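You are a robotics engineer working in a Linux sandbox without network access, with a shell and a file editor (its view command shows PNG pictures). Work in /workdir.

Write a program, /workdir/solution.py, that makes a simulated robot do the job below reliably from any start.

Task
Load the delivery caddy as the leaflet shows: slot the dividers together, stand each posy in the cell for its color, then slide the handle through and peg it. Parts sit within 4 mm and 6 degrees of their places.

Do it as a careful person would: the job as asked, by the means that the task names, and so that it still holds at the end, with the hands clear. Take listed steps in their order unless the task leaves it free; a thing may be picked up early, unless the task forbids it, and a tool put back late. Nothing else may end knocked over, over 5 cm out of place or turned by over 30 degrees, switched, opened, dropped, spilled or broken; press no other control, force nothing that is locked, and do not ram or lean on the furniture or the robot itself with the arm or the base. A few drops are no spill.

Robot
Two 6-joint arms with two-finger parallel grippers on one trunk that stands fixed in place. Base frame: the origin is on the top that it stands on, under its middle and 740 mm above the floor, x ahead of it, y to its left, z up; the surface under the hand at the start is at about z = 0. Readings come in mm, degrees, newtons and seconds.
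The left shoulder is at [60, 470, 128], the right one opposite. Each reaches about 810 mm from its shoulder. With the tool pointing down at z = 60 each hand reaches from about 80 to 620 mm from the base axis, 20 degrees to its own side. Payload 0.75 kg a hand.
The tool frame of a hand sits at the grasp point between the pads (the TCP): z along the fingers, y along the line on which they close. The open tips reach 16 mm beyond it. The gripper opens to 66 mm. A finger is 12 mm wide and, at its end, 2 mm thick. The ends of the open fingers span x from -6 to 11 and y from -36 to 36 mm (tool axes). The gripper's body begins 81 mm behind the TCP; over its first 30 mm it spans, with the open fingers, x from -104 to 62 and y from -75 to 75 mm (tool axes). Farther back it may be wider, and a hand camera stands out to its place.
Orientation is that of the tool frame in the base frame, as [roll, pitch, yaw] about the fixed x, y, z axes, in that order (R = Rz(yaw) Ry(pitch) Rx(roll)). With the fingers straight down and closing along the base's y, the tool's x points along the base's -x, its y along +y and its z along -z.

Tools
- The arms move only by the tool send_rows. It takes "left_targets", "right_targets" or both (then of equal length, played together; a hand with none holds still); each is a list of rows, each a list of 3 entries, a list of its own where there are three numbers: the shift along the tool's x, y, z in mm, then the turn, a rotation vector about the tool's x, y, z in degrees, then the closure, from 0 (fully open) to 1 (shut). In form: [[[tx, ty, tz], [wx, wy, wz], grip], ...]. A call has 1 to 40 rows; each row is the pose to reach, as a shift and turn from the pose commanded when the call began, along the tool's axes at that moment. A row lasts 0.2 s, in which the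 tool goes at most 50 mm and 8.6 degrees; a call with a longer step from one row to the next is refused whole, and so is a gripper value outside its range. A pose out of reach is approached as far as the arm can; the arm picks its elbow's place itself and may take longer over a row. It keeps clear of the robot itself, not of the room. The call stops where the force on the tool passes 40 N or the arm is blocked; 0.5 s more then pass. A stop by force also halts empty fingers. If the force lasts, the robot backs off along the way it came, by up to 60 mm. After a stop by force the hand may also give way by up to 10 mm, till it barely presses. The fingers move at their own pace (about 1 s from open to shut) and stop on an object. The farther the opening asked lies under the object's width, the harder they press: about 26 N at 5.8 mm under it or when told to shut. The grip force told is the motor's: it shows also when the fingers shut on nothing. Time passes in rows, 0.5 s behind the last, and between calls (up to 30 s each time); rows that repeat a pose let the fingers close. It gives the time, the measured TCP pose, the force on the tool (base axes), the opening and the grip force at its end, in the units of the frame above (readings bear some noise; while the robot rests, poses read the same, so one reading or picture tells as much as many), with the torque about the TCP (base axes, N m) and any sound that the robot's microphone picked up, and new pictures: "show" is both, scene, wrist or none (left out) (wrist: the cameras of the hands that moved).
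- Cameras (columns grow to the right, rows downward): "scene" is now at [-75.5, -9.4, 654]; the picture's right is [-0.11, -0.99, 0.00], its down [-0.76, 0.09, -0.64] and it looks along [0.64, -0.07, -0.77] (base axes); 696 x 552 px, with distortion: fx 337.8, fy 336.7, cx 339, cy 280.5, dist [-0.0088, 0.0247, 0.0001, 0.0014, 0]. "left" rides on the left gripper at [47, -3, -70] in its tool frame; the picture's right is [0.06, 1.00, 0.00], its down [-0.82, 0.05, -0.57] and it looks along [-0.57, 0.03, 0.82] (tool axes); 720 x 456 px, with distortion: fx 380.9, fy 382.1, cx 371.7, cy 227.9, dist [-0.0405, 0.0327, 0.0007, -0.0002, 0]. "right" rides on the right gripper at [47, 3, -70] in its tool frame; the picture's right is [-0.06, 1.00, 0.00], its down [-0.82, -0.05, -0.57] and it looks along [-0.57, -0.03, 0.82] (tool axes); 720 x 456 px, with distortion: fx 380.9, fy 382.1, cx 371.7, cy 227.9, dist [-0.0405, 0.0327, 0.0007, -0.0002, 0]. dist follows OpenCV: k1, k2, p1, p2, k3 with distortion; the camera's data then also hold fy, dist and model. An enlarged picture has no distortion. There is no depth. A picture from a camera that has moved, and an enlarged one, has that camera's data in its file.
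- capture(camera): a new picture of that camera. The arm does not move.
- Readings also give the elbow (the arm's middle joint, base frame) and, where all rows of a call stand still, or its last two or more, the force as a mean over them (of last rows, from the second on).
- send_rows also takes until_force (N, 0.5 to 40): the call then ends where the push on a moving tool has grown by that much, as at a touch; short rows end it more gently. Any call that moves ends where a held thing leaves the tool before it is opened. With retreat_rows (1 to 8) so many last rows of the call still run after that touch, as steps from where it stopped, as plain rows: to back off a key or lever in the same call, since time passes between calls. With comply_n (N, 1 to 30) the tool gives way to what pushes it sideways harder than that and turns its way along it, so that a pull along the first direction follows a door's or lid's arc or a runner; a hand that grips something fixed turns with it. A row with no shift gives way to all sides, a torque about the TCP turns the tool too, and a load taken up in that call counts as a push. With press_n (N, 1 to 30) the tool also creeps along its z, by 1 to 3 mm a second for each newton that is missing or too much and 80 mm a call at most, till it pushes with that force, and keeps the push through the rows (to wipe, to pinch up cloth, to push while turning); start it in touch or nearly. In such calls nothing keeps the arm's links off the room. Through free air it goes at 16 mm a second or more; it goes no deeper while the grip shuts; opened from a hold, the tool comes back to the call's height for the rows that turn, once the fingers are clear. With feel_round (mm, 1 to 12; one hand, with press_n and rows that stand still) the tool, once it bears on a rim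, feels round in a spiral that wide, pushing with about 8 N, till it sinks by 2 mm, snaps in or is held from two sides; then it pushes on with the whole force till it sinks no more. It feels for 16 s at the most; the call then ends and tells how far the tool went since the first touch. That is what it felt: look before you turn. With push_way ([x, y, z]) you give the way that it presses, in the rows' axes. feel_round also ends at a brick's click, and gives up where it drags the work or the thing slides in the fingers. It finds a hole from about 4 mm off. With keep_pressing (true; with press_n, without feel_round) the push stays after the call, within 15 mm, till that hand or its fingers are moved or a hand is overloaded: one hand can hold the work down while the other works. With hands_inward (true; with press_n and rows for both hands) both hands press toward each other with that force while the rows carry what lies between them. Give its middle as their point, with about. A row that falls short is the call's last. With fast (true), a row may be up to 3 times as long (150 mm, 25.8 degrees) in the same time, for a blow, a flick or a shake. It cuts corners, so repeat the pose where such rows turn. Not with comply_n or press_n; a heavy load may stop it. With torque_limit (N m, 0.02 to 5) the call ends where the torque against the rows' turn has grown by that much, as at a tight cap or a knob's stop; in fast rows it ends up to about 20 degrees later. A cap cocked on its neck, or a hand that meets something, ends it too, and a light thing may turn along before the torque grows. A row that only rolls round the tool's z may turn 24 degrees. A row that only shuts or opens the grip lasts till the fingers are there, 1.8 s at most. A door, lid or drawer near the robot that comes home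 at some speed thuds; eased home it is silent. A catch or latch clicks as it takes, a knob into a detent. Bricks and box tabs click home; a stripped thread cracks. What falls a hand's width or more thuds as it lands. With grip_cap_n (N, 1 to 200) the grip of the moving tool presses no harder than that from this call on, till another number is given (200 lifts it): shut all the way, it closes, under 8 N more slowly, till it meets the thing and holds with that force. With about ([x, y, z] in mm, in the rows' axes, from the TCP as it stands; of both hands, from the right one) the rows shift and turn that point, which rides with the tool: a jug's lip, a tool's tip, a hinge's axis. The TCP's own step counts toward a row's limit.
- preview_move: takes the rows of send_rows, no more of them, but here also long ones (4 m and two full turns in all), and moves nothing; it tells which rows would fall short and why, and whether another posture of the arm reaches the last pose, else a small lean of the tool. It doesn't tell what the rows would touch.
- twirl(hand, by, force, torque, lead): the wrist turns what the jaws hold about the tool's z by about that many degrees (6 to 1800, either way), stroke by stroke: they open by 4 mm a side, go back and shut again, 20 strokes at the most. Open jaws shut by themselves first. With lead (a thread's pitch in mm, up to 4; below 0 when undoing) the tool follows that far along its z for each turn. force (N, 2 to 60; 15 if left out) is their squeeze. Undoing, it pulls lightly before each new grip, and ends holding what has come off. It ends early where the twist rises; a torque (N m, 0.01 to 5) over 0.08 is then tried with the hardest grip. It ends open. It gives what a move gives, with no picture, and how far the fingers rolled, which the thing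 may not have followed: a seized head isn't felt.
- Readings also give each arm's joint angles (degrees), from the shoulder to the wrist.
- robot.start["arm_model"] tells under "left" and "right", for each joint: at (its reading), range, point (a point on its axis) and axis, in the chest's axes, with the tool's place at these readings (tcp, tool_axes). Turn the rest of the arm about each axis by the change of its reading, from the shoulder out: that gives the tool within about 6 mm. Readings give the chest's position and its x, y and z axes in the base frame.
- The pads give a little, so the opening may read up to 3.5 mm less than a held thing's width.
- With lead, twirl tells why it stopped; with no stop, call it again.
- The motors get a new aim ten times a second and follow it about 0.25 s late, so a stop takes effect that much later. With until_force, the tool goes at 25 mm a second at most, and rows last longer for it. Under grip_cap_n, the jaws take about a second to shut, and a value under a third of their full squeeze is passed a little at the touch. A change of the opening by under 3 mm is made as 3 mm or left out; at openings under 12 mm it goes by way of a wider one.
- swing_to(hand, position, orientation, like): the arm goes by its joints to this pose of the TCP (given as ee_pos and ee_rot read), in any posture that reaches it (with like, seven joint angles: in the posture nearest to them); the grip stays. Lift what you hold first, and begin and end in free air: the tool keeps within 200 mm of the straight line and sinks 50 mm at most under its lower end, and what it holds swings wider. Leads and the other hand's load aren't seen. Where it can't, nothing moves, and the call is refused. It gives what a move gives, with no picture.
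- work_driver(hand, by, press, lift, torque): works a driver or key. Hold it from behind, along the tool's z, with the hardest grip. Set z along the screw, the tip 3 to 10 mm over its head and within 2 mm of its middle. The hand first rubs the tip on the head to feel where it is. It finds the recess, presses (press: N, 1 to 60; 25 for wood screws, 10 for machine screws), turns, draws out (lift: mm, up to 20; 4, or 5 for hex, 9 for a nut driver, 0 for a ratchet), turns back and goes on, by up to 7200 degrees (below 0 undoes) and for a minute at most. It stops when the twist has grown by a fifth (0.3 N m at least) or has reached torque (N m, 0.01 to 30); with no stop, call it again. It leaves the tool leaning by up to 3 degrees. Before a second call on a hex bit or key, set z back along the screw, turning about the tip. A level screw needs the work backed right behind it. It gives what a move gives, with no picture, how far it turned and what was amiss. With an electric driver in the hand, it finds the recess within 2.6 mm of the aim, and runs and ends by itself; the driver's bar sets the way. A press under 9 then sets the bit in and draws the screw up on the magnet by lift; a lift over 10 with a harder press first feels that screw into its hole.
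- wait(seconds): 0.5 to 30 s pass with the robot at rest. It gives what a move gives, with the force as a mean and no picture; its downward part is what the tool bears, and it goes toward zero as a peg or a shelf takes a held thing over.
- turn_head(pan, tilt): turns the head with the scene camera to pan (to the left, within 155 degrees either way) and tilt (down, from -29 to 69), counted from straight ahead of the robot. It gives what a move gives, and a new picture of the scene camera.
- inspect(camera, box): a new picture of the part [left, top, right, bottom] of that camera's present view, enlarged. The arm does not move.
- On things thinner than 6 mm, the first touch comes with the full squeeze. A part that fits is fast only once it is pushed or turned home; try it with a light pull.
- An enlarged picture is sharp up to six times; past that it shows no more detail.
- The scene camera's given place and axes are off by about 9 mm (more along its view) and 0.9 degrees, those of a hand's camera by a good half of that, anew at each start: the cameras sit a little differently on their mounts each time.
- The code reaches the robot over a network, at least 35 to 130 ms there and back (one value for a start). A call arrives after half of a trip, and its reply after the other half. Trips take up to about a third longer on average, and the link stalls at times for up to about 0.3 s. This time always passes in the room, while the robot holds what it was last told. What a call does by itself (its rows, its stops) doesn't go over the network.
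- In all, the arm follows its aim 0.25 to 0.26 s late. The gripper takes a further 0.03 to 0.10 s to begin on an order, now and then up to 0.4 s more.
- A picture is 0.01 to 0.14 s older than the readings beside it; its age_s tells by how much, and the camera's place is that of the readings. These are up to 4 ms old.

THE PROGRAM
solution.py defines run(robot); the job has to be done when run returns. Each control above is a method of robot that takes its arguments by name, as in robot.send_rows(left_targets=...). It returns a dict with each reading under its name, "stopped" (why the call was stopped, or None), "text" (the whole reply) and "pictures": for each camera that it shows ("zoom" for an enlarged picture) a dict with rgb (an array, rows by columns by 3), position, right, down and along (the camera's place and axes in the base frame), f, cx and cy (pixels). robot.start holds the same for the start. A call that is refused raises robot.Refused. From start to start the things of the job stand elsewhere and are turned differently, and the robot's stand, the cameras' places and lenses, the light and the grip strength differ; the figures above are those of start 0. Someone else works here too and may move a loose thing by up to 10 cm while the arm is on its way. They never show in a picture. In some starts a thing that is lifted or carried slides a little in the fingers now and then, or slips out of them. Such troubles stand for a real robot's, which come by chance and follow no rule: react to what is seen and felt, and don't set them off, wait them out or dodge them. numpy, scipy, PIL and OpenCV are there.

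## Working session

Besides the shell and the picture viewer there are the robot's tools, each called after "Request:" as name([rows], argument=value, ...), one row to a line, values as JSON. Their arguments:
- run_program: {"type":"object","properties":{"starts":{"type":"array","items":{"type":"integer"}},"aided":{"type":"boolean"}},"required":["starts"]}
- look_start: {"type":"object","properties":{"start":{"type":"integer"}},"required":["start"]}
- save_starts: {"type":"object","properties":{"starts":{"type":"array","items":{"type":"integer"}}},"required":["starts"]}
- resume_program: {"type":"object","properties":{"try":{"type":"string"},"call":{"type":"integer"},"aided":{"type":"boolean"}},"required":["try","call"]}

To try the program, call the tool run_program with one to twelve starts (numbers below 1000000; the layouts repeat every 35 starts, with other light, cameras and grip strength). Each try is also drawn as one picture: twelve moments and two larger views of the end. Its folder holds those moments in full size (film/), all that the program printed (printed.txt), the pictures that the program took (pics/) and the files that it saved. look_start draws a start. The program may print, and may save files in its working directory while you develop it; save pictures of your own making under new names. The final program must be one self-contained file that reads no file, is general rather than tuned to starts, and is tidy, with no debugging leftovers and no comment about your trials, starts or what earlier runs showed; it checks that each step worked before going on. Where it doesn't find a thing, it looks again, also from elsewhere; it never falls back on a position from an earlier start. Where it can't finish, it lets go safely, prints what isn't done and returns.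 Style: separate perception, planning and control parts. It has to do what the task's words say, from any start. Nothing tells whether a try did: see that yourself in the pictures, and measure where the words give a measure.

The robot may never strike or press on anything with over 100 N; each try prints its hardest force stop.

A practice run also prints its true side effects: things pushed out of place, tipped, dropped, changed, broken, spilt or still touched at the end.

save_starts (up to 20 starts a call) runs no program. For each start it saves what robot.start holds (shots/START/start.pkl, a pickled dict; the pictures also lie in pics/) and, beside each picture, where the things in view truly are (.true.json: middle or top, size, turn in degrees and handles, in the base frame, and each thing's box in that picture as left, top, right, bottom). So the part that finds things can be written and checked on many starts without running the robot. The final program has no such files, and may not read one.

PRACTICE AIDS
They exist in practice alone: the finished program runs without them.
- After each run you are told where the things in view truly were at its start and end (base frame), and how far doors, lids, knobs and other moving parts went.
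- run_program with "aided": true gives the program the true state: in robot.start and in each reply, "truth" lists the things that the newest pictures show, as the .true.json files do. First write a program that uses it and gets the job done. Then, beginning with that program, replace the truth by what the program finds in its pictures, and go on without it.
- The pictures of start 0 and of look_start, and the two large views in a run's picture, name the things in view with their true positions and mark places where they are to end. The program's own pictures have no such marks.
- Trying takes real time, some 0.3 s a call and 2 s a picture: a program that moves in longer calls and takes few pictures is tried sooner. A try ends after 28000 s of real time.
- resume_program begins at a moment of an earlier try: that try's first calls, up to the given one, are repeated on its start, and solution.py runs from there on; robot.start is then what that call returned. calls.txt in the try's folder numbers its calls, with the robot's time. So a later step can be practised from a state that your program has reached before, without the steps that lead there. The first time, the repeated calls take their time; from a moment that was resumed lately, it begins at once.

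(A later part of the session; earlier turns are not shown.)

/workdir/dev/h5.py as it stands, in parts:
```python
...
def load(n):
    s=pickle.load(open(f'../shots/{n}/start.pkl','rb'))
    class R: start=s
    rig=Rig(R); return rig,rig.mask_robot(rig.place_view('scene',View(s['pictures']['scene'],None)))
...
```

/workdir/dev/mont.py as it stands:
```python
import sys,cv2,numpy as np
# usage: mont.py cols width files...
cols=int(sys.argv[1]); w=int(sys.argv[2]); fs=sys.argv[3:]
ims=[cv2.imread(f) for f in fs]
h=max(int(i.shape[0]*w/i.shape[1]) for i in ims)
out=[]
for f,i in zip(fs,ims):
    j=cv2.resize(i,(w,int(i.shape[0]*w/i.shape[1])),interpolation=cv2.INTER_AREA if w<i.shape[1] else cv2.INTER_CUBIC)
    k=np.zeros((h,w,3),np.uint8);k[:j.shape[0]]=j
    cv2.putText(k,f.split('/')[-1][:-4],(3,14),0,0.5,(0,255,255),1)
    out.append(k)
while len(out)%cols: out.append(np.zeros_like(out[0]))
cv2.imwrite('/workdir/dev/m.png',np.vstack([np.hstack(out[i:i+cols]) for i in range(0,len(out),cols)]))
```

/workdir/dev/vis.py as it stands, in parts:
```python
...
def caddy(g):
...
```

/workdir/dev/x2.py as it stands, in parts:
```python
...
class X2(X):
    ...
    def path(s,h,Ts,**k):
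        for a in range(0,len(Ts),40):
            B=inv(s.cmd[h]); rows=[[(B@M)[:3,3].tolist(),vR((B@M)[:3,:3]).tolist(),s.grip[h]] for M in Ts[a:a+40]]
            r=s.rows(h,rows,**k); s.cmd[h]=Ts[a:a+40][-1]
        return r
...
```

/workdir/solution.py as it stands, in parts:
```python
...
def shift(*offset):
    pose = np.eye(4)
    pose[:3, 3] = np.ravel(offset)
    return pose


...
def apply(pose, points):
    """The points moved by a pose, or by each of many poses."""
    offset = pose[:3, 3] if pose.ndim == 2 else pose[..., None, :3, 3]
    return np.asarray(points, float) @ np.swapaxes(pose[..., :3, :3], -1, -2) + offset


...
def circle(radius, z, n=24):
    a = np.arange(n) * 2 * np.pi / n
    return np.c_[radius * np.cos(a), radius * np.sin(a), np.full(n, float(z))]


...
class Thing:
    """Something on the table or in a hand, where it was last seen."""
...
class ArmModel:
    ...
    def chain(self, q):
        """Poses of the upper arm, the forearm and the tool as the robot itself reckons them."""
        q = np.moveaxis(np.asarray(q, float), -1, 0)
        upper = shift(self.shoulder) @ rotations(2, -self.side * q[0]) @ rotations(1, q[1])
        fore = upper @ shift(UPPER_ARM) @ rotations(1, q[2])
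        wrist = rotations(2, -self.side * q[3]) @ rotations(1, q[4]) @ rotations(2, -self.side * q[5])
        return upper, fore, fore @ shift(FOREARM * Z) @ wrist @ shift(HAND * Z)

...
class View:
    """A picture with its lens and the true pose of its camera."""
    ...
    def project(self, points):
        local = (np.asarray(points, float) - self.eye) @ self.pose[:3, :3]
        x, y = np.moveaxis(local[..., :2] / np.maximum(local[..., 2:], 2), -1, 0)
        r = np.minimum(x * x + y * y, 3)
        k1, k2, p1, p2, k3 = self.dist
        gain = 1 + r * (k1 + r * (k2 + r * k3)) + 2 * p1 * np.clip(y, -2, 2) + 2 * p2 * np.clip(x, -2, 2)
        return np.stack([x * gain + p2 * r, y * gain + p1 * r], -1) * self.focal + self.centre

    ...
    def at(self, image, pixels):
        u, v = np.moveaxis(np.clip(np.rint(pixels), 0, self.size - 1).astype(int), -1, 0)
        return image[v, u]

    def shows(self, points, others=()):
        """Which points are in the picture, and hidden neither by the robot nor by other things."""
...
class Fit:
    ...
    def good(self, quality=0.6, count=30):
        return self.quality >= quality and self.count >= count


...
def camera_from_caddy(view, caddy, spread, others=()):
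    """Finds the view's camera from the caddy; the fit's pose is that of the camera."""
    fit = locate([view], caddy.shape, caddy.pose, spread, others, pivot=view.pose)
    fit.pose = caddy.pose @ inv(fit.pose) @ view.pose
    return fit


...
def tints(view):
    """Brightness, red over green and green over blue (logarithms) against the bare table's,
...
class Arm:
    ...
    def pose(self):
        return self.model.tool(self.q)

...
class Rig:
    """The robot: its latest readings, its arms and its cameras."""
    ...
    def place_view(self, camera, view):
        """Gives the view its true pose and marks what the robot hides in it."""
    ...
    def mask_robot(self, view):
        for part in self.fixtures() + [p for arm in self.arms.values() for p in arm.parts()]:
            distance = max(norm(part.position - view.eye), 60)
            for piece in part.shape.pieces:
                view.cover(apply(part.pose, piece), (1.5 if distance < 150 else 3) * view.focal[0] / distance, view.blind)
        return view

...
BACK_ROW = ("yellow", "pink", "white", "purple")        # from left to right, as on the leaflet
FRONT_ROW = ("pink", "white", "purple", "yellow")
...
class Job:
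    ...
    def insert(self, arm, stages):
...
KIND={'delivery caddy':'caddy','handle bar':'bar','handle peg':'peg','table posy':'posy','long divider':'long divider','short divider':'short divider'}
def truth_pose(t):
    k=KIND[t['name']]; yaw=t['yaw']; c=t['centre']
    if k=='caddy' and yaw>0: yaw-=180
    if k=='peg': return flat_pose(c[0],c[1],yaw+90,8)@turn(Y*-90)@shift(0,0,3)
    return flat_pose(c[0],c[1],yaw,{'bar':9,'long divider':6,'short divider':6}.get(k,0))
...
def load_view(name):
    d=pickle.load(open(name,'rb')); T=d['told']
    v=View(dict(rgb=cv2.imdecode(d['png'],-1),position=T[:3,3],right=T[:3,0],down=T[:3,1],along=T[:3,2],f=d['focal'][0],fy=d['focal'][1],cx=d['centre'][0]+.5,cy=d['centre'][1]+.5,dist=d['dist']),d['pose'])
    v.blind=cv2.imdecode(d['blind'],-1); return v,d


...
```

Request:
run_program(starts=[36,37,40,42,46,48,52,55,58,61,64,67], aided=true)

```text
start 36: the program ran to its end; ended at 12 s after 12 calls; force stops 0; side effects: none; picture: runs/011_start36/film.png
truly, at the start (base frame, mm): delivery caddy middle [377.0, 38.0, 87.0], turned -83.0 degrees; long divider middle [409.0, 358.0, 28.0], turned -11.0 degrees; short divider middle [329.0, 337.0, 28.0], turned -11.0 degrees; short divider middle [476.0, 309.0, 28.0], turned -11.0 degrees; short divider middle [395.0, 288.0, 28.0], turned -11.0 degrees; table posy middle [373.0, -313.0, 62.0], turned -93.0 degrees; table posy middle [572.0, -256.0, 62.0], turned -81.0 degrees; table posy middle [475.0, -321.0, 62.0], turned -174.0 degrees; table posy middle [120.0, -158.0, 62.0], turned -153.0 degrees; table posy middle [251.0, -368.0, 62.0], turned -171.0 degrees; table posy middle [428.0, -180.0, 62.0], turned -101.0 degrees; table posy middle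 [247.0, -218.0, 62.0], turned 168.0 degrees; table posy middle [341.0, -174.0, 62.0], turned -57.0 degrees; handle bar middle [238.0, 27.0, 9.0], turned 93.0 degrees; handle peg middle [167.0, 33.0, 8.0], turned -47.0 degrees; handle peg middle [197.0, 105.0, 8.0], turned -108.0 degrees
truly, at the end (base frame, mm): delivery caddy middle [377.0, 38.0, 87.0], turned -83.0 degrees; long divider middle [409.0, 358.0, 28.0], turned -11.0 degrees; short divider middle [329.0, 337.0, 28.0], turned -11.0 degrees; short divider middle [476.0, 309.0, 28.0], turned -11.0 degrees; short divider middle [395.0, 288.0, 28.0], turned -11.0 degrees; table posy middle [373.0, -313.0, 62.0], turned -93.0 degrees; table posy middle [572.0, -256.0, 62.0], turned -81.0 degrees; table posy middle [475.0, -321.0, 62.0], turned -174.0 degrees; table posy middle [120.0, -158.0, 62.0], turned -153.0 degrees; table posy middle [251.0, -368.0, 62.0], turned -171.0 degrees; table posy middle [428.0, -180.0, 62.0], turned -101.0 degrees; table posy middle [247.0, -218.0, 62.0], turned 168.0 degrees; table posy middle [341.0, -174.0, 62.0], turned -57.0 degrees; handle bar middle [238.0, 27.0, 9.0], turned 93.0 degrees; handle peg middle [167.0, 33.0, 8.0], turned -47.0 degrees; handle peg middle [197.0, 105.0, 8.0], turned -108.0 degrees
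4887 20

start 37: the program ran to its end; ended at 10 s after 12 calls; force stops 0; side effects: none; picture: runs/011_start37/film.png
truly, at the start (base frame, mm): delivery caddy middle [336.0, 162.0, 87.0], turned 93.0 degrees; long divider middle [403.0, 546.0, 28.0], turned 6.0 degrees; short divider middle [332.0, 502.0, 28.0], turned 6.0 degrees; short divider middle [481.0, 517.0, 28.0], turned 6.0 degrees; short divider middle [410.0, 474.0, 28.0], turned 6.0 degrees; table posy middle [414.0, -34.0, 62.0], turned 172.0 degrees; table posy middle [542.0, -186.0, 62.0], turned -20.0 degrees; table posy middle [505.0, -77.0, 62.0], turned -46.0 degrees; table posy middle [134.0, -45.0, 62.0], turned 45.0 degrees; table posy middle [144.0, -159.0, 62.0], turned -158.0 degrees; table posy middle [405.0, -123.0, 62.0], turned -35.0 degrees; table posy middle [310.0, -29.0, 62.0], turned 84.0 degrees; table posy middle [224.0, -61.0, 62.0], turned 115.0 degrees; handle bar middle [104.0, 220.0, 9.0], turned 73.0 degrees; handle peg middle [281.0, 393.0, 8.0], turned -97.0 degrees; handle peg middle [216.0, 188.0, 8.0], turned 111.0 degrees
truly, at the end (base frame, mm): delivery caddy middle [336.0, 162.0, 87.0], turned 93.0 degrees; long divider middle [403.0, 546.0, 28.0], turned 6.0 degrees; short divider middle [332.0, 502.0, 28.0], turned 6.0 degrees; short divider middle [481.0, 517.0, 28.0], turned 6.0 degrees; short divider middle [410.0, 474.0, 28.0], turned 6.0 degrees; table posy middle [414.0, -34.0, 62.0], turned 172.0 degrees; table posy middle [542.0, -186.0, 62.0], turned -20.0 degrees; table posy middle [505.0, -77.0, 62.0], turned -46.0 degrees; table posy middle [134.0, -45.0, 62.0], turned 45.0 degrees; table posy middle [144.0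, -159.0, 62.0], turned -158.0 degrees; table posy middle [405.0, -123.0, 62.0], turned -35.0 degrees; table posy middle [310.0, -29.0, 62.0], turned 84.0 degrees; table posy middle [224.0, -61.0, 62.0], turned 115.0 degrees; handle bar middle [104.0, 220.0, 9.0], turned 73.0 degrees; handle peg middle [281.0, 393.0, 8.0], turned -97.0 degrees; handle peg middle [216.0, 188.0, 8.0], turned 111.0 degrees
4887 18

start 40: the program ran to its end; ended at 10 s after 12 calls; force stops 0; side effects: none; picture: runs/011_start40/film.png
truly, at the start (base frame, mm): delivery caddy middle [320.0, 158.0, 87.0], turned -88.0 degrees; long divider middle [394.0, 468.0, 28.0], turned -5.0 degrees; short divider middle [315.0, 440.0, 28.0], turned -5.0 degrees; short divider middle [465.0, 425.0, 28.0], turned -5.0 degrees; short divider middle [387.0, 397.0, 28.0], turned -5.0 degrees; table posy middle [454.0, -192.0, 62.0], turned -5.0 degrees; table posy middle [129.0, -5.0, 62.0], turned -104.0 degrees; table posy middle [473.0, 157.0, 62.0], turned -98.0 degrees; table posy middle [87.0, 104.0, 62.0], turned 127.0 degrees; table posy middle [127.0, -203.0, 62.0], turned 143.0 degrees; table posy middle [374.0, -84.0, 62.0], turned 180.0 degrees; table posy middle [249.0, -191.0, 62.0], turned -157.0 degrees; table posy middle [449.0, 2.0, 62.0], turned 16.0 degrees; handle bar middle [199.0, 104.0, 9.0], turned -92.0 degrees; handle peg middle [178.0, 402.0, 8.0], turned 7.0 degrees; handle peg middle [151.0, 352.0, 8.0], turned 98.0 degrees
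truly, at the end (base frame, mm): delivery caddy middle [320.0, 158.0, 87.0], turned -88.0 degrees; long divider middle [394.0, 468.0, 28.0], turned -5.0 degrees; short divider middle [315.0, 440.0, 28.0], turned -5.0 degrees; short divider middle [465.0, 425.0, 28.0], turned -5.0 degrees; short divider middle [387.0, 397.0, 28.0], turned -5.0 degrees; table posy middle [454.0, -192.0, 62.0], turned -5.0 degrees; table posy middle [129.0, -5.0, 62.0], turned -104.0 degrees; table posy middle [473.0, 157.0, 62.0], turned -98.0 degrees; table posy middle [87.0, 104.0, 62.0], turned 127.0 degrees; table posy middle [127.0, -203.0, 62.0], turned 143.0 degrees; table posy middle [374.0, -84.0, 62.0], turned 180.0 degrees; table posy middle [249.0, -191.0, 62.0], turned -157.0 degrees; table posy middle [449.0, 2.0, 62.0], turned 16.0 degrees; handle bar middle [199.0, 104.0, 9.0], turned -92.0 degrees; handle peg middle [178.0, 402.0, 8.0], turned 7.0 degrees; handle peg middle [151.0, 352.0, 8.0], turned 98.0 degrees
4916 16

start 42: the program ran to its end; ended at 12 s after 12 calls; force stops 0; side effects: none; picture: runs/011_start42/film.png
truly, at the start (base frame, mm): delivery caddy middle [330.0, 9.0, 87.0], turned -89.0 degrees; long divider middle [400.0, 331.0, 28.0], turned 0.0 degrees; short divider middle [325.0, 295.0, 28.0], turned 0.0 degrees; short divider middle [475.0, 295.0, 28.0], turned 0.0 degrees; short divider middle [400.0, 259.0, 28.0], turned 0.0 degrees; table posy middle [461.0, -60.0, 62.0], turned -99.0 degrees; table posy middle [330.0, -248.0, 62.0], turned 109.0 degrees; table posy middle [456.0, -287.0, 62.0], turned -35.0 degrees; table posy middle [231.0, -228.0, 62.0], turned 60.0 degrees; table posy middle [68.0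, -201.0, 62.0], turned -3.0 degrees; table posy middle [206.0, -317.0, 62.0], turned -101.0 degrees; table posy middle [469.0, -155.0, 62.0], turned 11.0 degrees; table posy middle [164.0, -70.0, 62.0], turned -104.0 degrees; handle bar middle [220.0, 30.0, 9.0], turned -90.0 degrees; handle peg middle [481.0, 383.0, 8.0], turned -8.0 degrees; handle peg middle [132.0, 81.0, 8.0], turned -59.0 degrees
truly, at the end (base frame, mm): delivery caddy middle [330.0, 9.0, 87.0], turned -89.0 degrees; long divider middle [400.0, 331.0, 28.0], turned 0.0 degrees; short divider middle [325.0, 295.0, 28.0], turned 0.0 degrees; short divider middle [475.0, 295.0, 28.0], turned 0.0 degrees; short divider middle [400.0, 259.0, 28.0], turned 0.0 degrees; table posy middle [461.0, -60.0, 62.0], turned -99.0 degrees; table posy middle [330.0, -248.0, 62.0], turned 109.0 degrees; table posy middle [456.0, -287.0, 62.0], turned -35.0 degrees; table posy middle [231.0, -228.0, 62.0], turned 60.0 degrees; table posy middle [68.0, -201.0, 62.0], turned -3.0 degrees; table posy middle [206.0, -317.0, 62.0], turned -101.0 degrees; table posy middle [469.0, -155.0, 62.0], turned 11.0 degrees; table posy middle [164.0, -70.0, 62.0], turned -104.0 degrees; handle bar middle [220.0, 30.0, 9.0], turned -90.0 degrees; handle peg middle [481.0, 383.0, 8.0], turned -8.0 degrees; handle peg middle [132.0, 81.0, 8.0], turned -59.0 degrees
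4917 17

start 46: the program ran to its end; ended at 11 s after 12 calls; force stops 0; side effects: none; picture: runs/011_start46/film.png
truly, at the start (base frame, mm): delivery caddy middle [324.0, 158.0, 87.0], turned -81.0 degrees; long divider middle [442.0, 441.0, 28.0], turned 4.0 degrees; short divider middle [370.0, 400.0, 28.0], turned 4.0 degrees; short divider middle [519.0, 411.0, 28.0], turned 4.0 degrees; short divider middle [447.0, 369.0, 28.0], turned 4.0 degrees; table posy middle [300.0, -245.0, 62.0], turned 75.0 degrees; table posy middle [395.0, -31.0, 62.0], turned 174.0 degrees; table posy middle [426.0, -208.0, 62.0], turned -87.0 degrees; table posy middle [330.0, -163.0, 62.0], turned 154.0 degrees; table posy middle [254.0, -42.0, 62.0], turned 22.0 degrees; table posy middle [94.0, 1.0, 62.0], turned 15.0 degrees; table posy middle [598.0, -158.0, 62.0], turned -83.0 degrees; table posy middle [142.0, -110.0, 62.0], turned -95.0 degrees; handle bar middle [461.0, 51.0, 9.0], turned -95.0 degrees; handle peg middle [218.0, 518.0, 8.0], turned -106.0 degrees; handle peg middle [115.0, 150.0, 8.0], turned -172.0 degrees
truly, at the end (base frame, mm): delivery caddy middle [324.0, 158.0, 87.0], turned -81.0 degrees; long divider middle [442.0, 441.0, 28.0], turned 4.0 degrees; short divider middle [370.0, 400.0, 28.0], turned 4.0 degrees; short divider middle [519.0, 411.0, 28.0], turned 4.0 degrees; short divider middle [447.0, 369.0, 28.0], turned 4.0 degrees; table posy middle [300.0, -245.0, 62.0], turned 75.0 degrees; table posy middle [395.0, -31.0, 62.0], turned 174.0 degrees; table posy middle [426.0, -208.0, 62.0], turned -87.0 degrees; table posy middle [330.0, -163.0, 62.0], turned 154.0 degrees; table posy middle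 [254.0, -42.0, 62.0], turned 22.0 degrees; table posy middle [94.0, 1.0, 62.0], turned 15.0 degrees; table posy middle [598.0, -158.0, 62.0], turned -83.0 degrees; table posy middle [142.0, -110.0, 62.0], turned -95.0 degrees; handle bar middle [461.0, 51.0, 9.0], turned -95.0 degrees; handle peg middle [218.0, 518.0, 8.0], turned -106.0 degrees; handle peg middle [115.0, 150.0, 8.0], turned -172.0 degrees
4928 17

start 48: the program ran to its end; ended at 12 s after 12 calls; force stops 0; side effects: none; picture: runs/011_start48/film.png
truly, at the start (base frame, mm): delivery caddy middle [341.0, 19.0, 87.0], turned -101.0 degrees; long divider middle [375.0, 351.0, 28.0], turned -2.0 degrees; short divider middle [299.0, 317.0, 28.0], turned -2.0 degrees; short divider middle [449.0, 312.0, 28.0], turned -2.0 degrees; short divider middle [373.0, 279.0, 28.0], turned -2.0 degrees; table posy middle [326.0, -282.0, 62.0], turned -96.0 degrees; table posy middle [79.0, 60.0, 62.0], turned -87.0 degrees; table posy middle [260.0, -198.0, 62.0], turned 162.0 degrees; table posy middle [522.0, -309.0, 62.0], turned 4.0 degrees; table posy middle [105.0, -69.0, 62.0], turned -153.0 degrees; table posy middle [411.0, -212.0, 62.0], turned -4.0 degrees; table posy middle [179.0, -200.0, 62.0], turned -174.0 degrees; table posy middle [150.0, -285.0, 62.0], turned -120.0 degrees; handle bar middle [188.0, 14.0, 9.0], turned -87.0 degrees; handle peg middle [247.0, 223.0, 8.0], turned 84.0 degrees; handle peg middle [78.0, 215.0, 8.0], turned -127.0 degrees
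truly, at the end (base frame, mm): delivery caddy middle [341.0, 19.0, 87.0], turned -101.0 degrees; long divider middle [375.0, 351.0, 28.0], turned -2.0 degrees; short divider middle [299.0, 317.0, 28.0], turned -2.0 degrees; short divider middle [449.0, 312.0, 28.0], turned -2.0 degrees; short divider middle [373.0, 279.0, 28.0], turned -2.0 degrees; table posy middle [326.0, -282.0, 62.0], turned -96.0 degrees; table posy middle [79.0, 60.0, 62.0], turned -87.0 degrees; table posy middle [260.0, -198.0, 62.0], turned 162.0 degrees; table posy middle [522.0, -309.0, 62.0], turned 4.0 degrees; table posy middle [105.0, -69.0, 62.0], turned -153.0 degrees; table posy middle [411.0, -212.0, 62.0], turned -4.0 degrees; table posy middle [179.0, -200.0, 62.0], turned -174.0 degrees; table posy middle [150.0, -285.0, 62.0], turned -120.0 degrees; handle bar middle [188.0, 14.0, 9.0], turned -87.0 degrees; handle peg middle [247.0, 223.0, 8.0], turned 84.0 degrees; handle peg middle [78.0, 215.0, 8.0], turned -127.0 degrees
4939 16

start 52: the program ran to its end; ended at 11 s after 12 calls; force stops 0; side effects: none; picture: runs/011_start52/film.png
truly, at the start (base frame, mm): delivery caddy middle [319.0, 1.0, 87.0], turned -87.0 degrees; long divider middle [350.0, 281.0, 28.0], turned 0.0 degrees; short divider middle [275.0, 245.0, 28.0], turned 0.0 degrees; short divider middle [425.0, 245.0, 28.0], turned 0.0 degrees; short divider middle [350.0, 209.0, 28.0], turned 0.0 degrees; table posy middle [227.0, -358.0, 62.0], turned -71.0 degrees; table posy middle [116.0, -9.0, 62.0], turned -96.0 degrees; table posy middle [405.0, -337.0, 62.0], turned 89.0 degrees; table posy middle [242.0, -186.0, 62.0], turned -176.0 degrees; table posy middle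 [115.0, -243.0, 62.0], turned 175.0 degrees; table posy middle [347.0, -204.0, 62.0], turned -51.0 degrees; table posy middle [131.0, -331.0, 62.0], turned -91.0 degrees; table posy middle [579.0, -295.0, 62.0], turned 42.0 degrees; handle bar middle [182.0, -33.0, 9.0], turned -88.0 degrees; handle peg middle [100.0, 310.0, 8.0], turned 168.0 degrees; handle peg middle [227.0, 332.0, 8.0], turned 6.0 degrees
truly, at the end (base frame, mm): delivery caddy middle [319.0, 1.0, 87.0], turned -87.0 degrees; long divider middle [350.0, 281.0, 28.0], turned 0.0 degrees; short divider middle [275.0, 245.0, 28.0], turned 0.0 degrees; short divider middle [425.0, 245.0, 28.0], turned 0.0 degrees; short divider middle [350.0, 209.0, 28.0], turned 0.0 degrees; table posy middle [227.0, -358.0, 62.0], turned -71.0 degrees; table posy middle [116.0, -9.0, 62.0], turned -96.0 degrees; table posy middle [405.0, -337.0, 62.0], turned 89.0 degrees; table posy middle [242.0, -186.0, 62.0], turned -176.0 degrees; table posy middle [115.0, -243.0, 62.0], turned 175.0 degrees; table posy middle [347.0, -204.0, 62.0], turned -51.0 degrees; table posy middle [131.0, -331.0, 62.0], turned -91.0 degrees; table posy middle [579.0, -295.0, 62.0], turned 42.0 degrees; handle bar middle [182.0, -33.0, 9.0], turned -88.0 degrees; handle peg middle [100.0, 310.0, 8.0], turned 168.0 degrees; handle peg middle [227.0, 332.0, 8.0], turned 6.0 degrees
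4888 19

start 55: the program ran to its end; ended at 12 s after 12 calls; force stops 0; side effects: none; picture: runs/011_start55/film.png
truly, at the start (base frame, mm): delivery caddy middle [384.0, 67.0, 87.0], turned -95.0 degrees; long divider middle [400.0, 364.0, 28.0], turned -12.0 degrees; short divider middle [320.0, 344.0, 28.0], turned -12.0 degrees; short divider middle [467.0, 314.0, 28.0], turned -12.0 degrees; short divider middle [386.0, 294.0, 28.0], turned -12.0 degrees; table posy middle [103.0, -124.0, 62.0], turned 124.0 degrees; table posy middle [449.0, -315.0, 62.0], turned 6.0 degrees; table posy middle [299.0, -348.0, 62.0], turned 87.0 degrees; table posy middle [100.0, 7.0, 62.0], turned -42.0 degrees; table posy middle [299.0, -272.0, 62.0], turned -161.0 degrees; table posy middle [415.0, -231.0, 62.0], turned 103.0 degrees; table posy middle [33.0, -215.0, 62.0], turned 57.0 degrees; table posy middle [305.0, -176.0, 62.0], turned 36.0 degrees; handle bar middle [189.0, -49.0, 9.0], turned 84.0 degrees; handle peg middle [177.0, 179.0, 8.0], turned 169.0 degrees; handle peg middle [115.0, 185.0, 8.0], turned 80.0 degrees
truly, at the end (base frame, mm): delivery caddy middle [384.0, 67.0, 87.0], turned -95.0 degrees; long divider middle [400.0, 364.0, 28.0], turned -12.0 degrees; short divider middle [320.0, 344.0, 28.0], turned -12.0 degrees; short divider middle [467.0, 314.0, 28.0], turned -12.0 degrees; short divider middle [386.0, 294.0, 28.0], turned -12.0 degrees; table posy middle [103.0, -124.0, 62.0], turned 124.0 degrees; table posy middle [449.0, -315.0, 62.0], turned 6.0 degrees; table posy middle [299.0, -348.0, 62.0], turned 87.0 degrees; table posy middle [100.0, 7.0, 62.0], turned -42.0 degrees; table posy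 middle [299.0, -272.0, 62.0], turned -161.0 degrees; table posy middle [415.0, -231.0, 62.0], turned 103.0 degrees; table posy middle [33.0, -215.0, 62.0], turned 57.0 degrees; table posy middle [305.0, -176.0, 62.0], turned 36.0 degrees; handle bar middle [189.0, -49.0, 9.0], turned 84.0 degrees; handle peg middle [177.0, 179.0, 8.0], turned 169.0 degrees; handle peg middle [115.0, 185.0, 8.0], turned 80.0 degrees
4913 17

start 58: the program ran to its end; ended at 11 s after 12 calls; force stops 0; side effects: none; picture: runs/011_start58/film.png
truly, at the start (base frame, mm): delivery caddy middle [333.0, 80.0, 87.0], turned -96.0 degrees; long divider middle [384.0, 420.0, 28.0], turned 2.0 degrees; short divider middle [310.0, 381.0, 28.0], turned 2.0 degrees; short divider middle [460.0, 387.0, 28.0], turned 2.0 degrees; short divider middle [387.0, 348.0, 28.0], turned 2.0 degrees; table posy middle [129.0, -39.0, 62.0], turned -17.0 degrees; table posy middle [316.0, -186.0, 62.0], turned 125.0 degrees; table posy middle [399.0, -232.0, 62.0], turned 3.0 degrees; table posy middle [478.0, -77.0, 62.0], turned -167.0 degrees; table posy middle [224.0, -197.0, 62.0], turned -64.0 degrees; table posy middle [509.0, -220.0, 62.0], turned -57.0 degrees; table posy middle [399.0, -147.0, 62.0], turned 89.0 degrees; table posy middle [75.0, -218.0, 62.0], turned 30.0 degrees; handle bar middle [201.0, 76.0, 9.0], turned -89.0 degrees; handle peg middle [137.0, 51.0, 8.0], turned 123.0 degrees; handle peg middle [145.0, 100.0, 8.0], turned -40.0 degrees
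truly, at the end (base frame, mm): delivery caddy middle [333.0, 80.0, 87.0], turned -96.0 degrees; long divider middle [384.0, 420.0, 28.0], turned 2.0 degrees; short divider middle [310.0, 381.0, 28.0], turned 2.0 degrees; short divider middle [460.0, 387.0, 28.0], turned 2.0 degrees; short divider middle [387.0, 348.0, 28.0], turned 2.0 degrees; table posy middle [129.0, -39.0, 62.0], turned -17.0 degrees; table posy middle [316.0, -186.0, 62.0], turned 125.0 degrees; table posy middle [399.0, -232.0, 62.0], turned 3.0 degrees; table posy middle [478.0, -77.0, 62.0], turned -167.0 degrees; table posy middle [224.0, -197.0, 62.0], turned -64.0 degrees; table posy middle [509.0, -220.0, 62.0], turned -57.0 degrees; table posy middle [399.0, -147.0, 62.0], turned 89.0 degrees; table posy middle [75.0, -218.0, 62.0], turned 30.0 degrees; handle bar middle [201.0, 76.0, 9.0], turned -89.0 degrees; handle peg middle [137.0, 51.0, 8.0], turned 123.0 degrees; handle peg middle [145.0, 100.0, 8.0], turned -40.0 degrees
4940 15

start 61: the program ran to its end; ended at 10 s after 12 calls; force stops 0; side effects: none; picture: runs/011_start61/film.png
truly, at the start (base frame, mm): delivery caddy middle [345.0, 30.0, 87.0], turned -90.0 degrees; long divider middle [388.0, 340.0, 28.0], turned 0.0 degrees; short divider middle [313.0, 305.0, 28.0], turned 0.0 degrees; short divider middle [463.0, 304.0, 28.0], turned 0.0 degrees; short divider middle [388.0, 268.0, 28.0], turned 0.0 degrees; table posy middle [451.0, -296.0, 62.0], turned 118.0 degrees; table posy middle [473.0, 14.0, 62.0], turned -104.0 degrees; table posy middle [262.0, -225.0, 62.0], turned 167.0 degrees; table posy middle [101.0, -211.0, 62.0], turned -92.0 degrees; table posy middle [348.0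, -308.0, 62.0], turned -157.0 degrees; table posy middle [433.0, -213.0, 62.0], turned 179.0 degrees; table posy middle [470.0, -84.0, 62.0], turned -33.0 degrees; table posy middle [199.0, -350.0, 62.0], turned 14.0 degrees; handle bar middle [146.0, 29.0, 9.0], turned -116.0 degrees; handle peg middle [299.0, 398.0, 8.0], turned 24.0 degrees; handle peg middle [437.0, 399.0, 8.0], turned -58.0 degrees
truly, at the end (base frame, mm): delivery caddy middle [345.0, 30.0, 87.0], turned -90.0 degrees; long divider middle [388.0, 340.0, 28.0], turned 0.0 degrees; short divider middle [313.0, 305.0, 28.0], turned 0.0 degrees; short divider middle [463.0, 304.0, 28.0], turned 0.0 degrees; short divider middle [388.0, 268.0, 28.0], turned 0.0 degrees; table posy middle [451.0, -296.0, 62.0], turned 118.0 degrees; table posy middle [473.0, 14.0, 62.0], turned -104.0 degrees; table posy middle [262.0, -225.0, 62.0], turned 167.0 degrees; table posy middle [101.0, -211.0, 62.0], turned -92.0 degrees; table posy middle [348.0, -308.0, 62.0], turned -157.0 degrees; table posy middle [433.0, -213.0, 62.0], turned 179.0 degrees; table posy middle [470.0, -84.0, 62.0], turned -33.0 degrees; table posy middle [199.0, -350.0, 62.0], turned 14.0 degrees; handle bar middle [146.0, 29.0, 9.0], turned -116.0 degrees; handle peg middle [299.0, 398.0, 8.0], turned 24.0 degrees; handle peg middle [437.0, 399.0, 8.0], turned -58.0 degrees
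4938 15

start 64: the program ran to its end; ended at 11 s after 12 calls; force stops 0; side effects: none; picture: runs/011_start64/film.png
truly, at the start (base frame, mm): delivery caddy middle [367.0, 70.0, 87.0], turned 86.0 degrees; long divider middle [400.0, 331.0, 28.0], turned 0.0 degrees; short divider middle [325.0, 295.0, 28.0], turned 0.0 degrees; short divider middle [475.0, 295.0, 28.0], turned 0.0 degrees; short divider middle [400.0, 259.0, 28.0], turned 0.0 degrees; table posy middle [155.0, -174.0, 62.0], turned -166.0 degrees; table posy middle [289.0, -203.0, 62.0], turned -73.0 degrees; table posy middle [601.0, -300.0, 62.0], turned -37.0 degrees; table posy middle [203.0, -318.0, 62.0], turned 106.0 degrees; table posy middle [116.0, -56.0, 62.0], turned -8.0 degrees; table posy middle [380.0, -125.0, 62.0], turned -134.0 degrees; table posy middle [469.0, -307.0, 62.0], turned -170.0 degrees; table posy middle [397.0, -241.0, 62.0], turned 91.0 degrees; handle bar middle [204.0, 64.0, 9.0], turned -86.0 degrees; handle peg middle [116.0, 42.0, 8.0], turned -167.0 degrees; handle peg middle [332.0, 401.0, 8.0], turned 132.0 degrees
truly, at the end (base frame, mm): delivery caddy middle [367.0, 70.0, 87.0], turned 86.0 degrees; long divider middle [400.0, 331.0, 28.0], turned 0.0 degrees; short divider middle [325.0, 295.0, 28.0], turned 0.0 degrees; short divider middle [475.0, 295.0, 28.0], turned 0.0 degrees; short divider middle [400.0, 259.0, 28.0], turned 0.0 degrees; table posy middle [155.0, -174.0, 62.0], turned -166.0 degrees; table posy middle [289.0, -203.0, 62.0], turned -73.0 degrees; table posy middle [601.0, -300.0, 62.0], turned -37.0 degrees; table posy middle [203.0, -318.0, 62.0], turned 106.0 degrees; table posy middle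 [116.0, -56.0, 62.0], turned -8.0 degrees; table posy middle [380.0, -125.0, 62.0], turned -134.0 degrees; table posy middle [469.0, -307.0, 62.0], turned -170.0 degrees; table posy middle [397.0, -241.0, 62.0], turned 91.0 degrees; handle bar middle [204.0, 64.0, 9.0], turned -86.0 degrees; handle peg middle [116.0, 42.0, 8.0], turned -167.0 degrees; handle peg middle [332.0, 401.0, 8.0], turned 132.0 degrees
4916 16

start 67: the program ran to its end; ended at 10 s after 12 calls; force stops 0; side effects: none; picture: runs/011_start67/film.png
truly, at the start (base frame, mm): delivery caddy middle [333.0, -54.0, 87.0], turned -94.0 degrees; long divider middle [467.0, 298.0, 28.0], turned -3.0 degrees; short divider middle [390.0, 266.0, 28.0], turned -3.0 degrees; short divider middle [540.0, 259.0, 28.0], turned -3.0 degrees; short divider middle [463.0, 226.0, 28.0], turned -3.0 degrees; table posy middle [447.0, -364.0, 62.0], turned -52.0 degrees; table posy middle [112.0, -88.0, 62.0], turned 116.0 degrees; table posy middle [598.0, -385.0, 62.0], turned -136.0 degrees; table posy middle [76.0, -222.0, 62.0], turned 158.0 degrees; table posy middle [176.0, -379.0, 62.0], turned -148.0 degrees; table posy middle [439.0, -282.0, 62.0], turned -97.0 degrees; table posy middle [465.0, -178.0, 62.0], turned -82.0 degrees; table posy middle [323.0, -273.0, 62.0], turned 111.0 degrees; handle bar middle [220.0, 163.0, 9.0], turned 1.0 degrees; handle peg middle [244.0, 323.0, 8.0], turned -160.0 degrees; handle peg middle [184.0, 51.0, 8.0], turned -166.0 degrees
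truly, at the end (base frame, mm): delivery caddy middle [333.0, -54.0, 87.0], turned -94.0 degrees; long divider middle [467.0, 298.0, 28.0], turned -3.0 degrees; short divider middle [390.0, 266.0, 28.0], turned -3.0 degrees; short divider middle [540.0, 259.0, 28.0], turned -3.0 degrees; short divider middle [463.0, 226.0, 28.0], turned -3.0 degrees; table posy middle [447.0, -364.0, 62.0], turned -52.0 degrees; table posy middle [112.0, -88.0, 62.0], turned 116.0 degrees; table posy middle [598.0, -385.0, 62.0], turned -136.0 degrees; table posy middle [76.0, -222.0, 62.0], turned 158.0 degrees; table posy middle [176.0, -379.0, 62.0], turned -148.0 degrees; table posy middle [439.0, -282.0, 62.0], turned -97.0 degrees; table posy middle [465.0, -178.0, 62.0], turned -82.0 degrees; table posy middle [323.0, -273.0, 62.0], turned 111.0 degrees; handle bar middle [220.0, 163.0, 9.0], turned 1.0 degrees; handle peg middle [244.0, 323.0, 8.0], turned -160.0 degrees; handle peg middle [184.0, 51.0, 8.0], turned -166.0 degrees
4890 19
```

```bash
cd /workdir/dev && cat > p0.py <<'EOF'
import sys; sys.path.insert(0,'/workdir')
from solution import *
import glob
for f in sorted(glob.glob('../runs/011_*/pano.pkl')):
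    v,d=load_view(f); n=f.split('start')[1].split('/')[0]; cv2.imwrite(f'/tmp/p{n}.png',v.rgb[...,::-1]); print(n,v.size,end='; ')
EOF
python3 p0.py; python3 mont.py 2 1000 /tmp/p40.png /tmp/p46.png /tmp/p61.png /tmp/p67.png
```

```text
36 [1645  953]; 37 [1651  959]; 40 [1651  960]; 42 [1650  957]; 46 [1652  961]; 48 [1647  956]; 52 [1647  955]; 55 [1650  958]; 58 [1649  957]; 61 [1646  955]; 64 [1646  955]; 67 [1647  954]; 
```

View /workdir/dev/m.png

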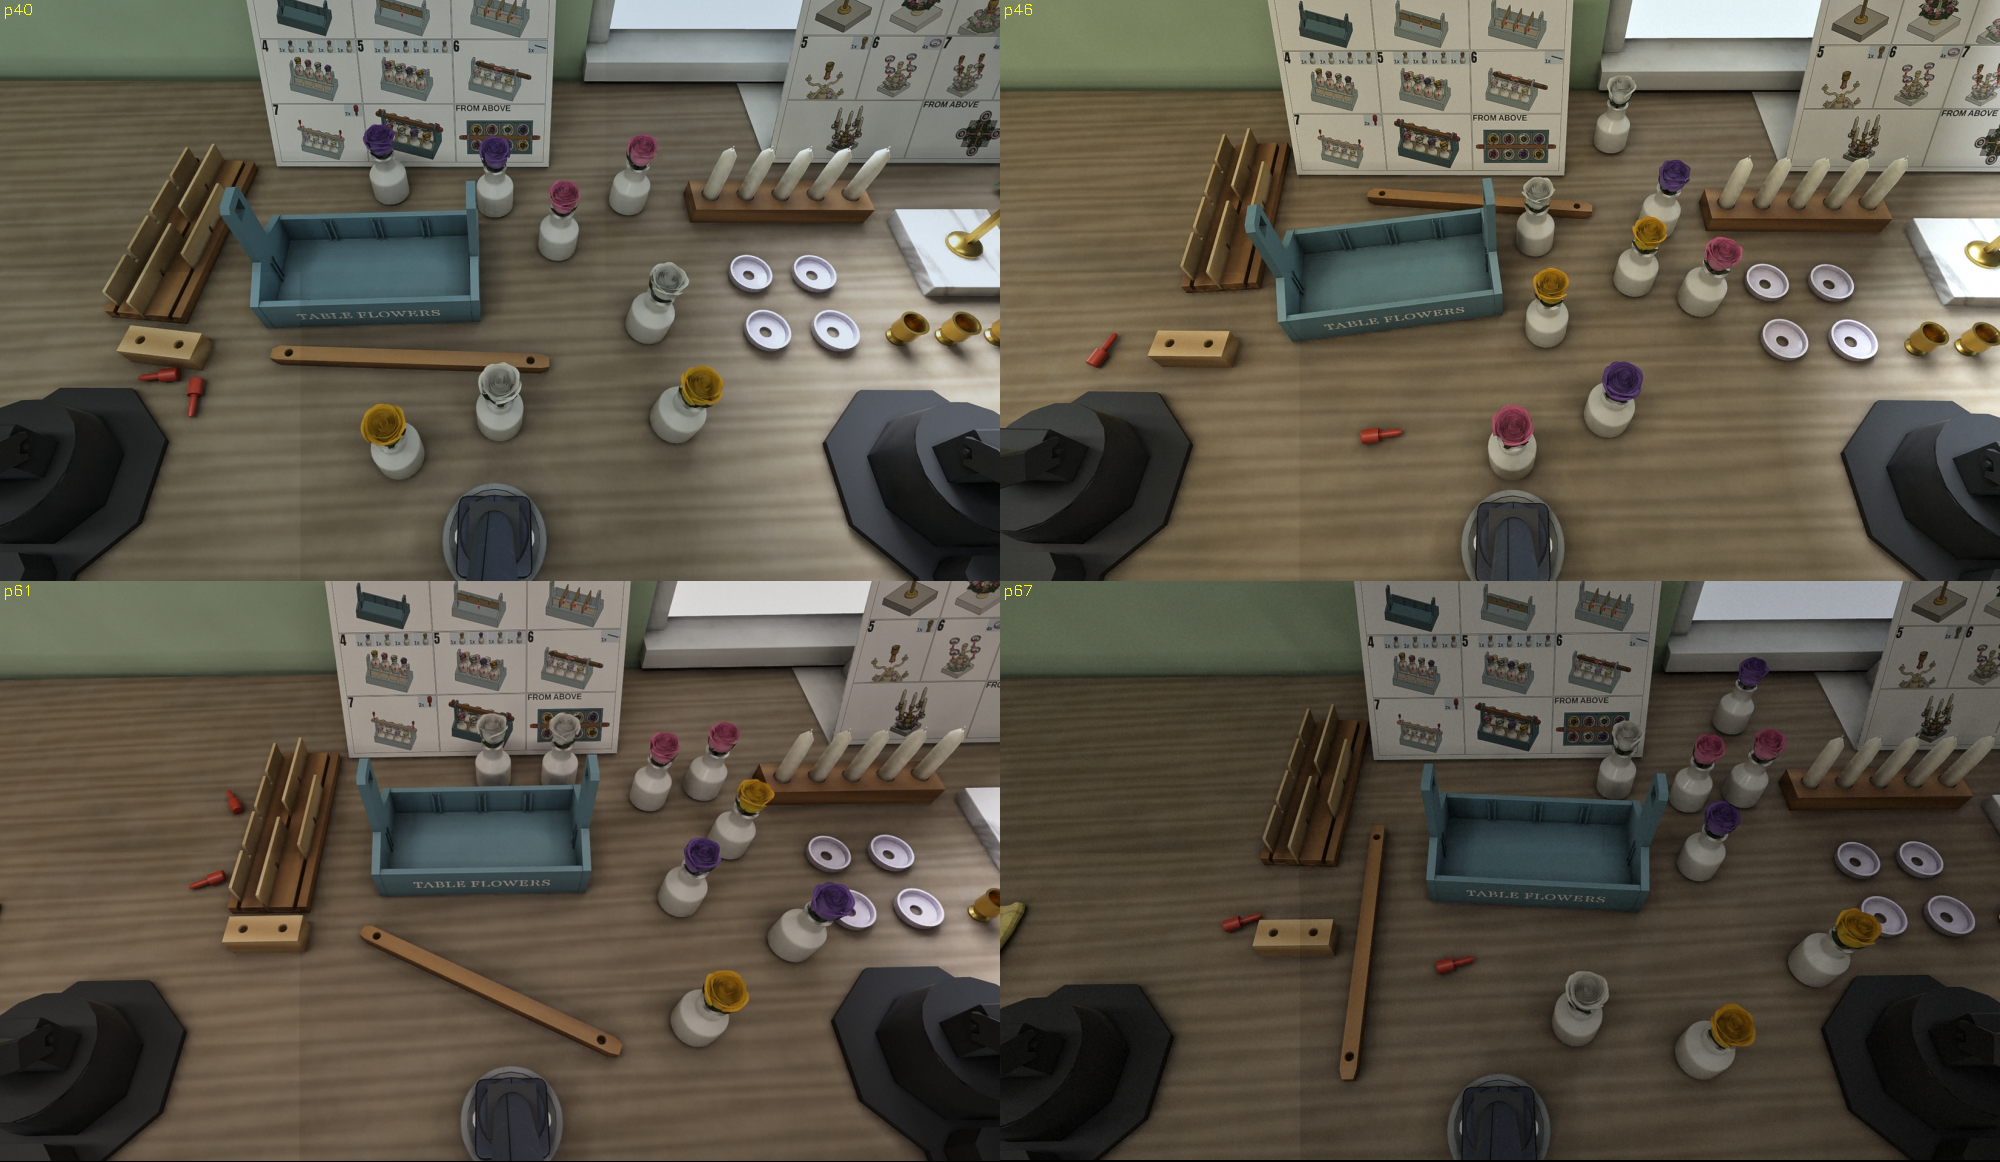

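```bash
cd /workdir/dev && cat > data.py <<'EOF'
import sys; sys.path.insert(0,'/workdir')
from solution import *
import glob,json,os
def things_of(tr):
    cols=iter(FRONT_ROW+BACK_ROW)
    T=[Thing(KIND[t['name']],truth_pose(t),next(cols) if t['name']=='table posy' else None) for t in tr]
    return T+[Thing('rack',T[1].pose@shift(0,0,-6))]
def panos(pat='*'):
    for f in sorted(glob.glob(f'/workdir/runs/{pat}/pano.pkl')):
        v,d=load_view(f); n=int(f.split('start')[1].split('/')[0])
        tr=json.load(open(f'/workdir/shots/{n%35}/pics/000_scene.true.json'))['things']
        yield n,v,things_of(tr)
def shots(ns=range(35)):
    for n in ns:
        s=pickle.load(open(f'/workdir/shots/{n}/start.pkl','rb'))
        class R: start=s
        rig=Rig(R); v=rig.mask_robot(rig.place_view('scene',View(s['pictures']['scene'],None)))
        yield n,v,things_of(json.load(open(f'/workdir/shots/{n}/pics/000_scene.true.json'))['things'])
EOF
cat > p1.py <<'EOF'
from data import *
S={}
for n,v,T in itertools.chain(panos('011*'),shots()):
    f=camera_from_caddy(v,T[0],[6,6,12,1,1,1])
    if not f.good(.6): continue
    v.pose=f.pose; t=tints(v)
    def add(k,th,P):
        P=apply(th.pose,P); ok=v.shows(P,[o for o in T if o is not th])
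        if ok.mean()>.5: S.setdefault(k,[]).append(np.median(v.at(t,v.project(P[ok])),0))
    for th in T:
        if th.kind=='caddy': add('caddy',th,[(x,y,10) for x in range(-120,121,20) for y in (-50,0,50)])
        if th.kind=='posy':
            add(th.colour,th,circle(9,108,12)); add('vase',th,circle(14,8,12))
        if th.kind=='bar': add('bar',th,[(x,0,0) for x in range(-130,131,10)])
        if th.kind=='peg': add('peg',th,[(0,0,z) for z in range(0,16,2)])
        if th.kind=='rack': add('rack',th,[(x,y,16) for x in (-125,-110,-95,-80,110,125) for y in (-80,-55)])
        if th.kind=='long divider': add('divtop',th,[(x,0,43) for x in range(-120,121,10)]); add('divface',th,[(x,0,30) for x in range(-120,121,10)])
for k,a in S.items():
    a=np.array(a); print(k,len(a),*[np.percentile(a[:,i],[1,10,50,90,99]).round(2) for i in range(3)])
EOF
python3 p1.py
```

```text
caddy 47 [-0.26 -0.22 -0.16 -0.07 -0.04] [-0.36 -0.35 -0.35 -0.33 -0.32] [-0.25 -0.25 -0.24 -0.23 -0.23]
divtop 47 [-0.09 -0.05  0.1   0.38  0.42] [0.   0.01 0.02 0.04 0.06] [0.04 0.05 0.08 0.12 0.15]
divface 47 [-0.62 -0.58 -0.52 -0.45 -0.41] [0.07 0.08 0.09 0.1  0.11] [0.1  0.12 0.14 0.2  0.25]
pink 82 [-0.55 -0.47 -0.27 -0.12 -0.06] [0.47 0.49 0.52 0.56 0.57] [-0.42 -0.4  -0.38 -0.37 -0.35]
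vase 342 [-0.2   0.06  0.29  0.48  0.56] [-0.11 -0.1  -0.08 -0.06 -0.05] [-0.14 -0.13 -0.1  -0.07 -0.06]
white 86 [-0.15 -0.07  0.09  0.24  0.36] [-0.11 -0.1  -0.09 -0.08 -0.07] [-0.12 -0.11 -0.09 -0.07 -0.05]
purple 78 [-0.71 -0.63 -0.5  -0.37 -0.23] [0.12 0.13 0.15 0.17 0.18] [-0.72 -0.69 -0.67 -0.64 -0.62]
yellow 92 [-0.75 -0.69 -0.53 -0.41 -0.24] [0.17 0.18 0.2  0.21 0.22] [0.81 0.88 0.98 1.04 1.06]
bar 47 [-0.19  0.03  0.09  0.14  0.15] [0.12 0.13 0.14 0.15 0.15] [0.15 0.16 0.18 0.2  0.21]
peg 89 [-0.52 -0.39 -0.22 -0.03  0.11] [0.52 0.56 0.64 0.76 0.81] [-0.08 -0.07 -0.02  0.04  0.07]
rack 47 [-0.32 -0.29 -0.23 -0.17 -0.08] [0.16 0.17 0.17 0.18 0.19] [0.15 0.16 0.19 0.21 0.21]
```

```bash
cd /workdir/dev && cat > p2.py <<'EOF'
from data import *
for n in (36,37,64,40):
    v,d=load_view(f'../runs/011_start{n}/caddy.pkl'); cv2.imwrite(f'/tmp/c{n}.png',cv2.convertScaleAbs(v.rgb[...,::-1],alpha=1.3))
print([ (n,json.load(open(f'../shots/{n}/pics/000_scene.true.json'))['things'][0]['yaw']) for n in range(35)])
print(json.load(open(f'../shots/2/pics/000_scene.true.json'))['things'][0])
EOF
python3 p2.py; python3 mont.py 4 480 /tmp/c36.png /tmp/c37.png /tmp/c64.png /tmp/c40.png; ls ../runs/011_start37 ../runs/011_start37/film
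```

```text
[(0, -90.0), (1, -83.0), (2, 93.0), (3, -90.0), (4, -91.0), (5, -88.0), (6, -86.0), (7, -89.0), (8, -90.0), (9, -86.0), (10, -85.0), (11, -81.0), (12, -103.0), (13, -101.0), (14, 95.0), (15, -93.0), (16, 78.0), (17, -87.0), (18, -89.0), (19, -86.0), (20, -95.0), (21, -91.0), (22, -92.0), (23, -96.0), (24, -110.0), (25, -85.0), (26, -90.0), (27, -90.0), (28, -89.0), (29, 86.0), (30, -71.0), (31, -90.0), (32, -94.0), (33, 105.0), (34, -87.0)]
{'name': 'delivery caddy', 'centre': [336.0, 162.0, 87.0], 'size': [272.0, 140.0, 174.0], 'yaw': 93.0, 'tilt': 0, 'foot_top_z': [0.0, 174.0], 'box': [256, 191, 404, 298]}
../runs/011_start37:
caddy.pkl
calls.txt
film
film.png
pano.pkl
pics
printed.txt
solution.py

../runs/011_start37/film:
00_0s.png
01_0s.png
02_8s.png
03_8s.png
04_8s.png
05_8s.png
06_10s.png
07_10s.png
08_10s.png
09_10s.png
10_10s.png
11_10s.png
```

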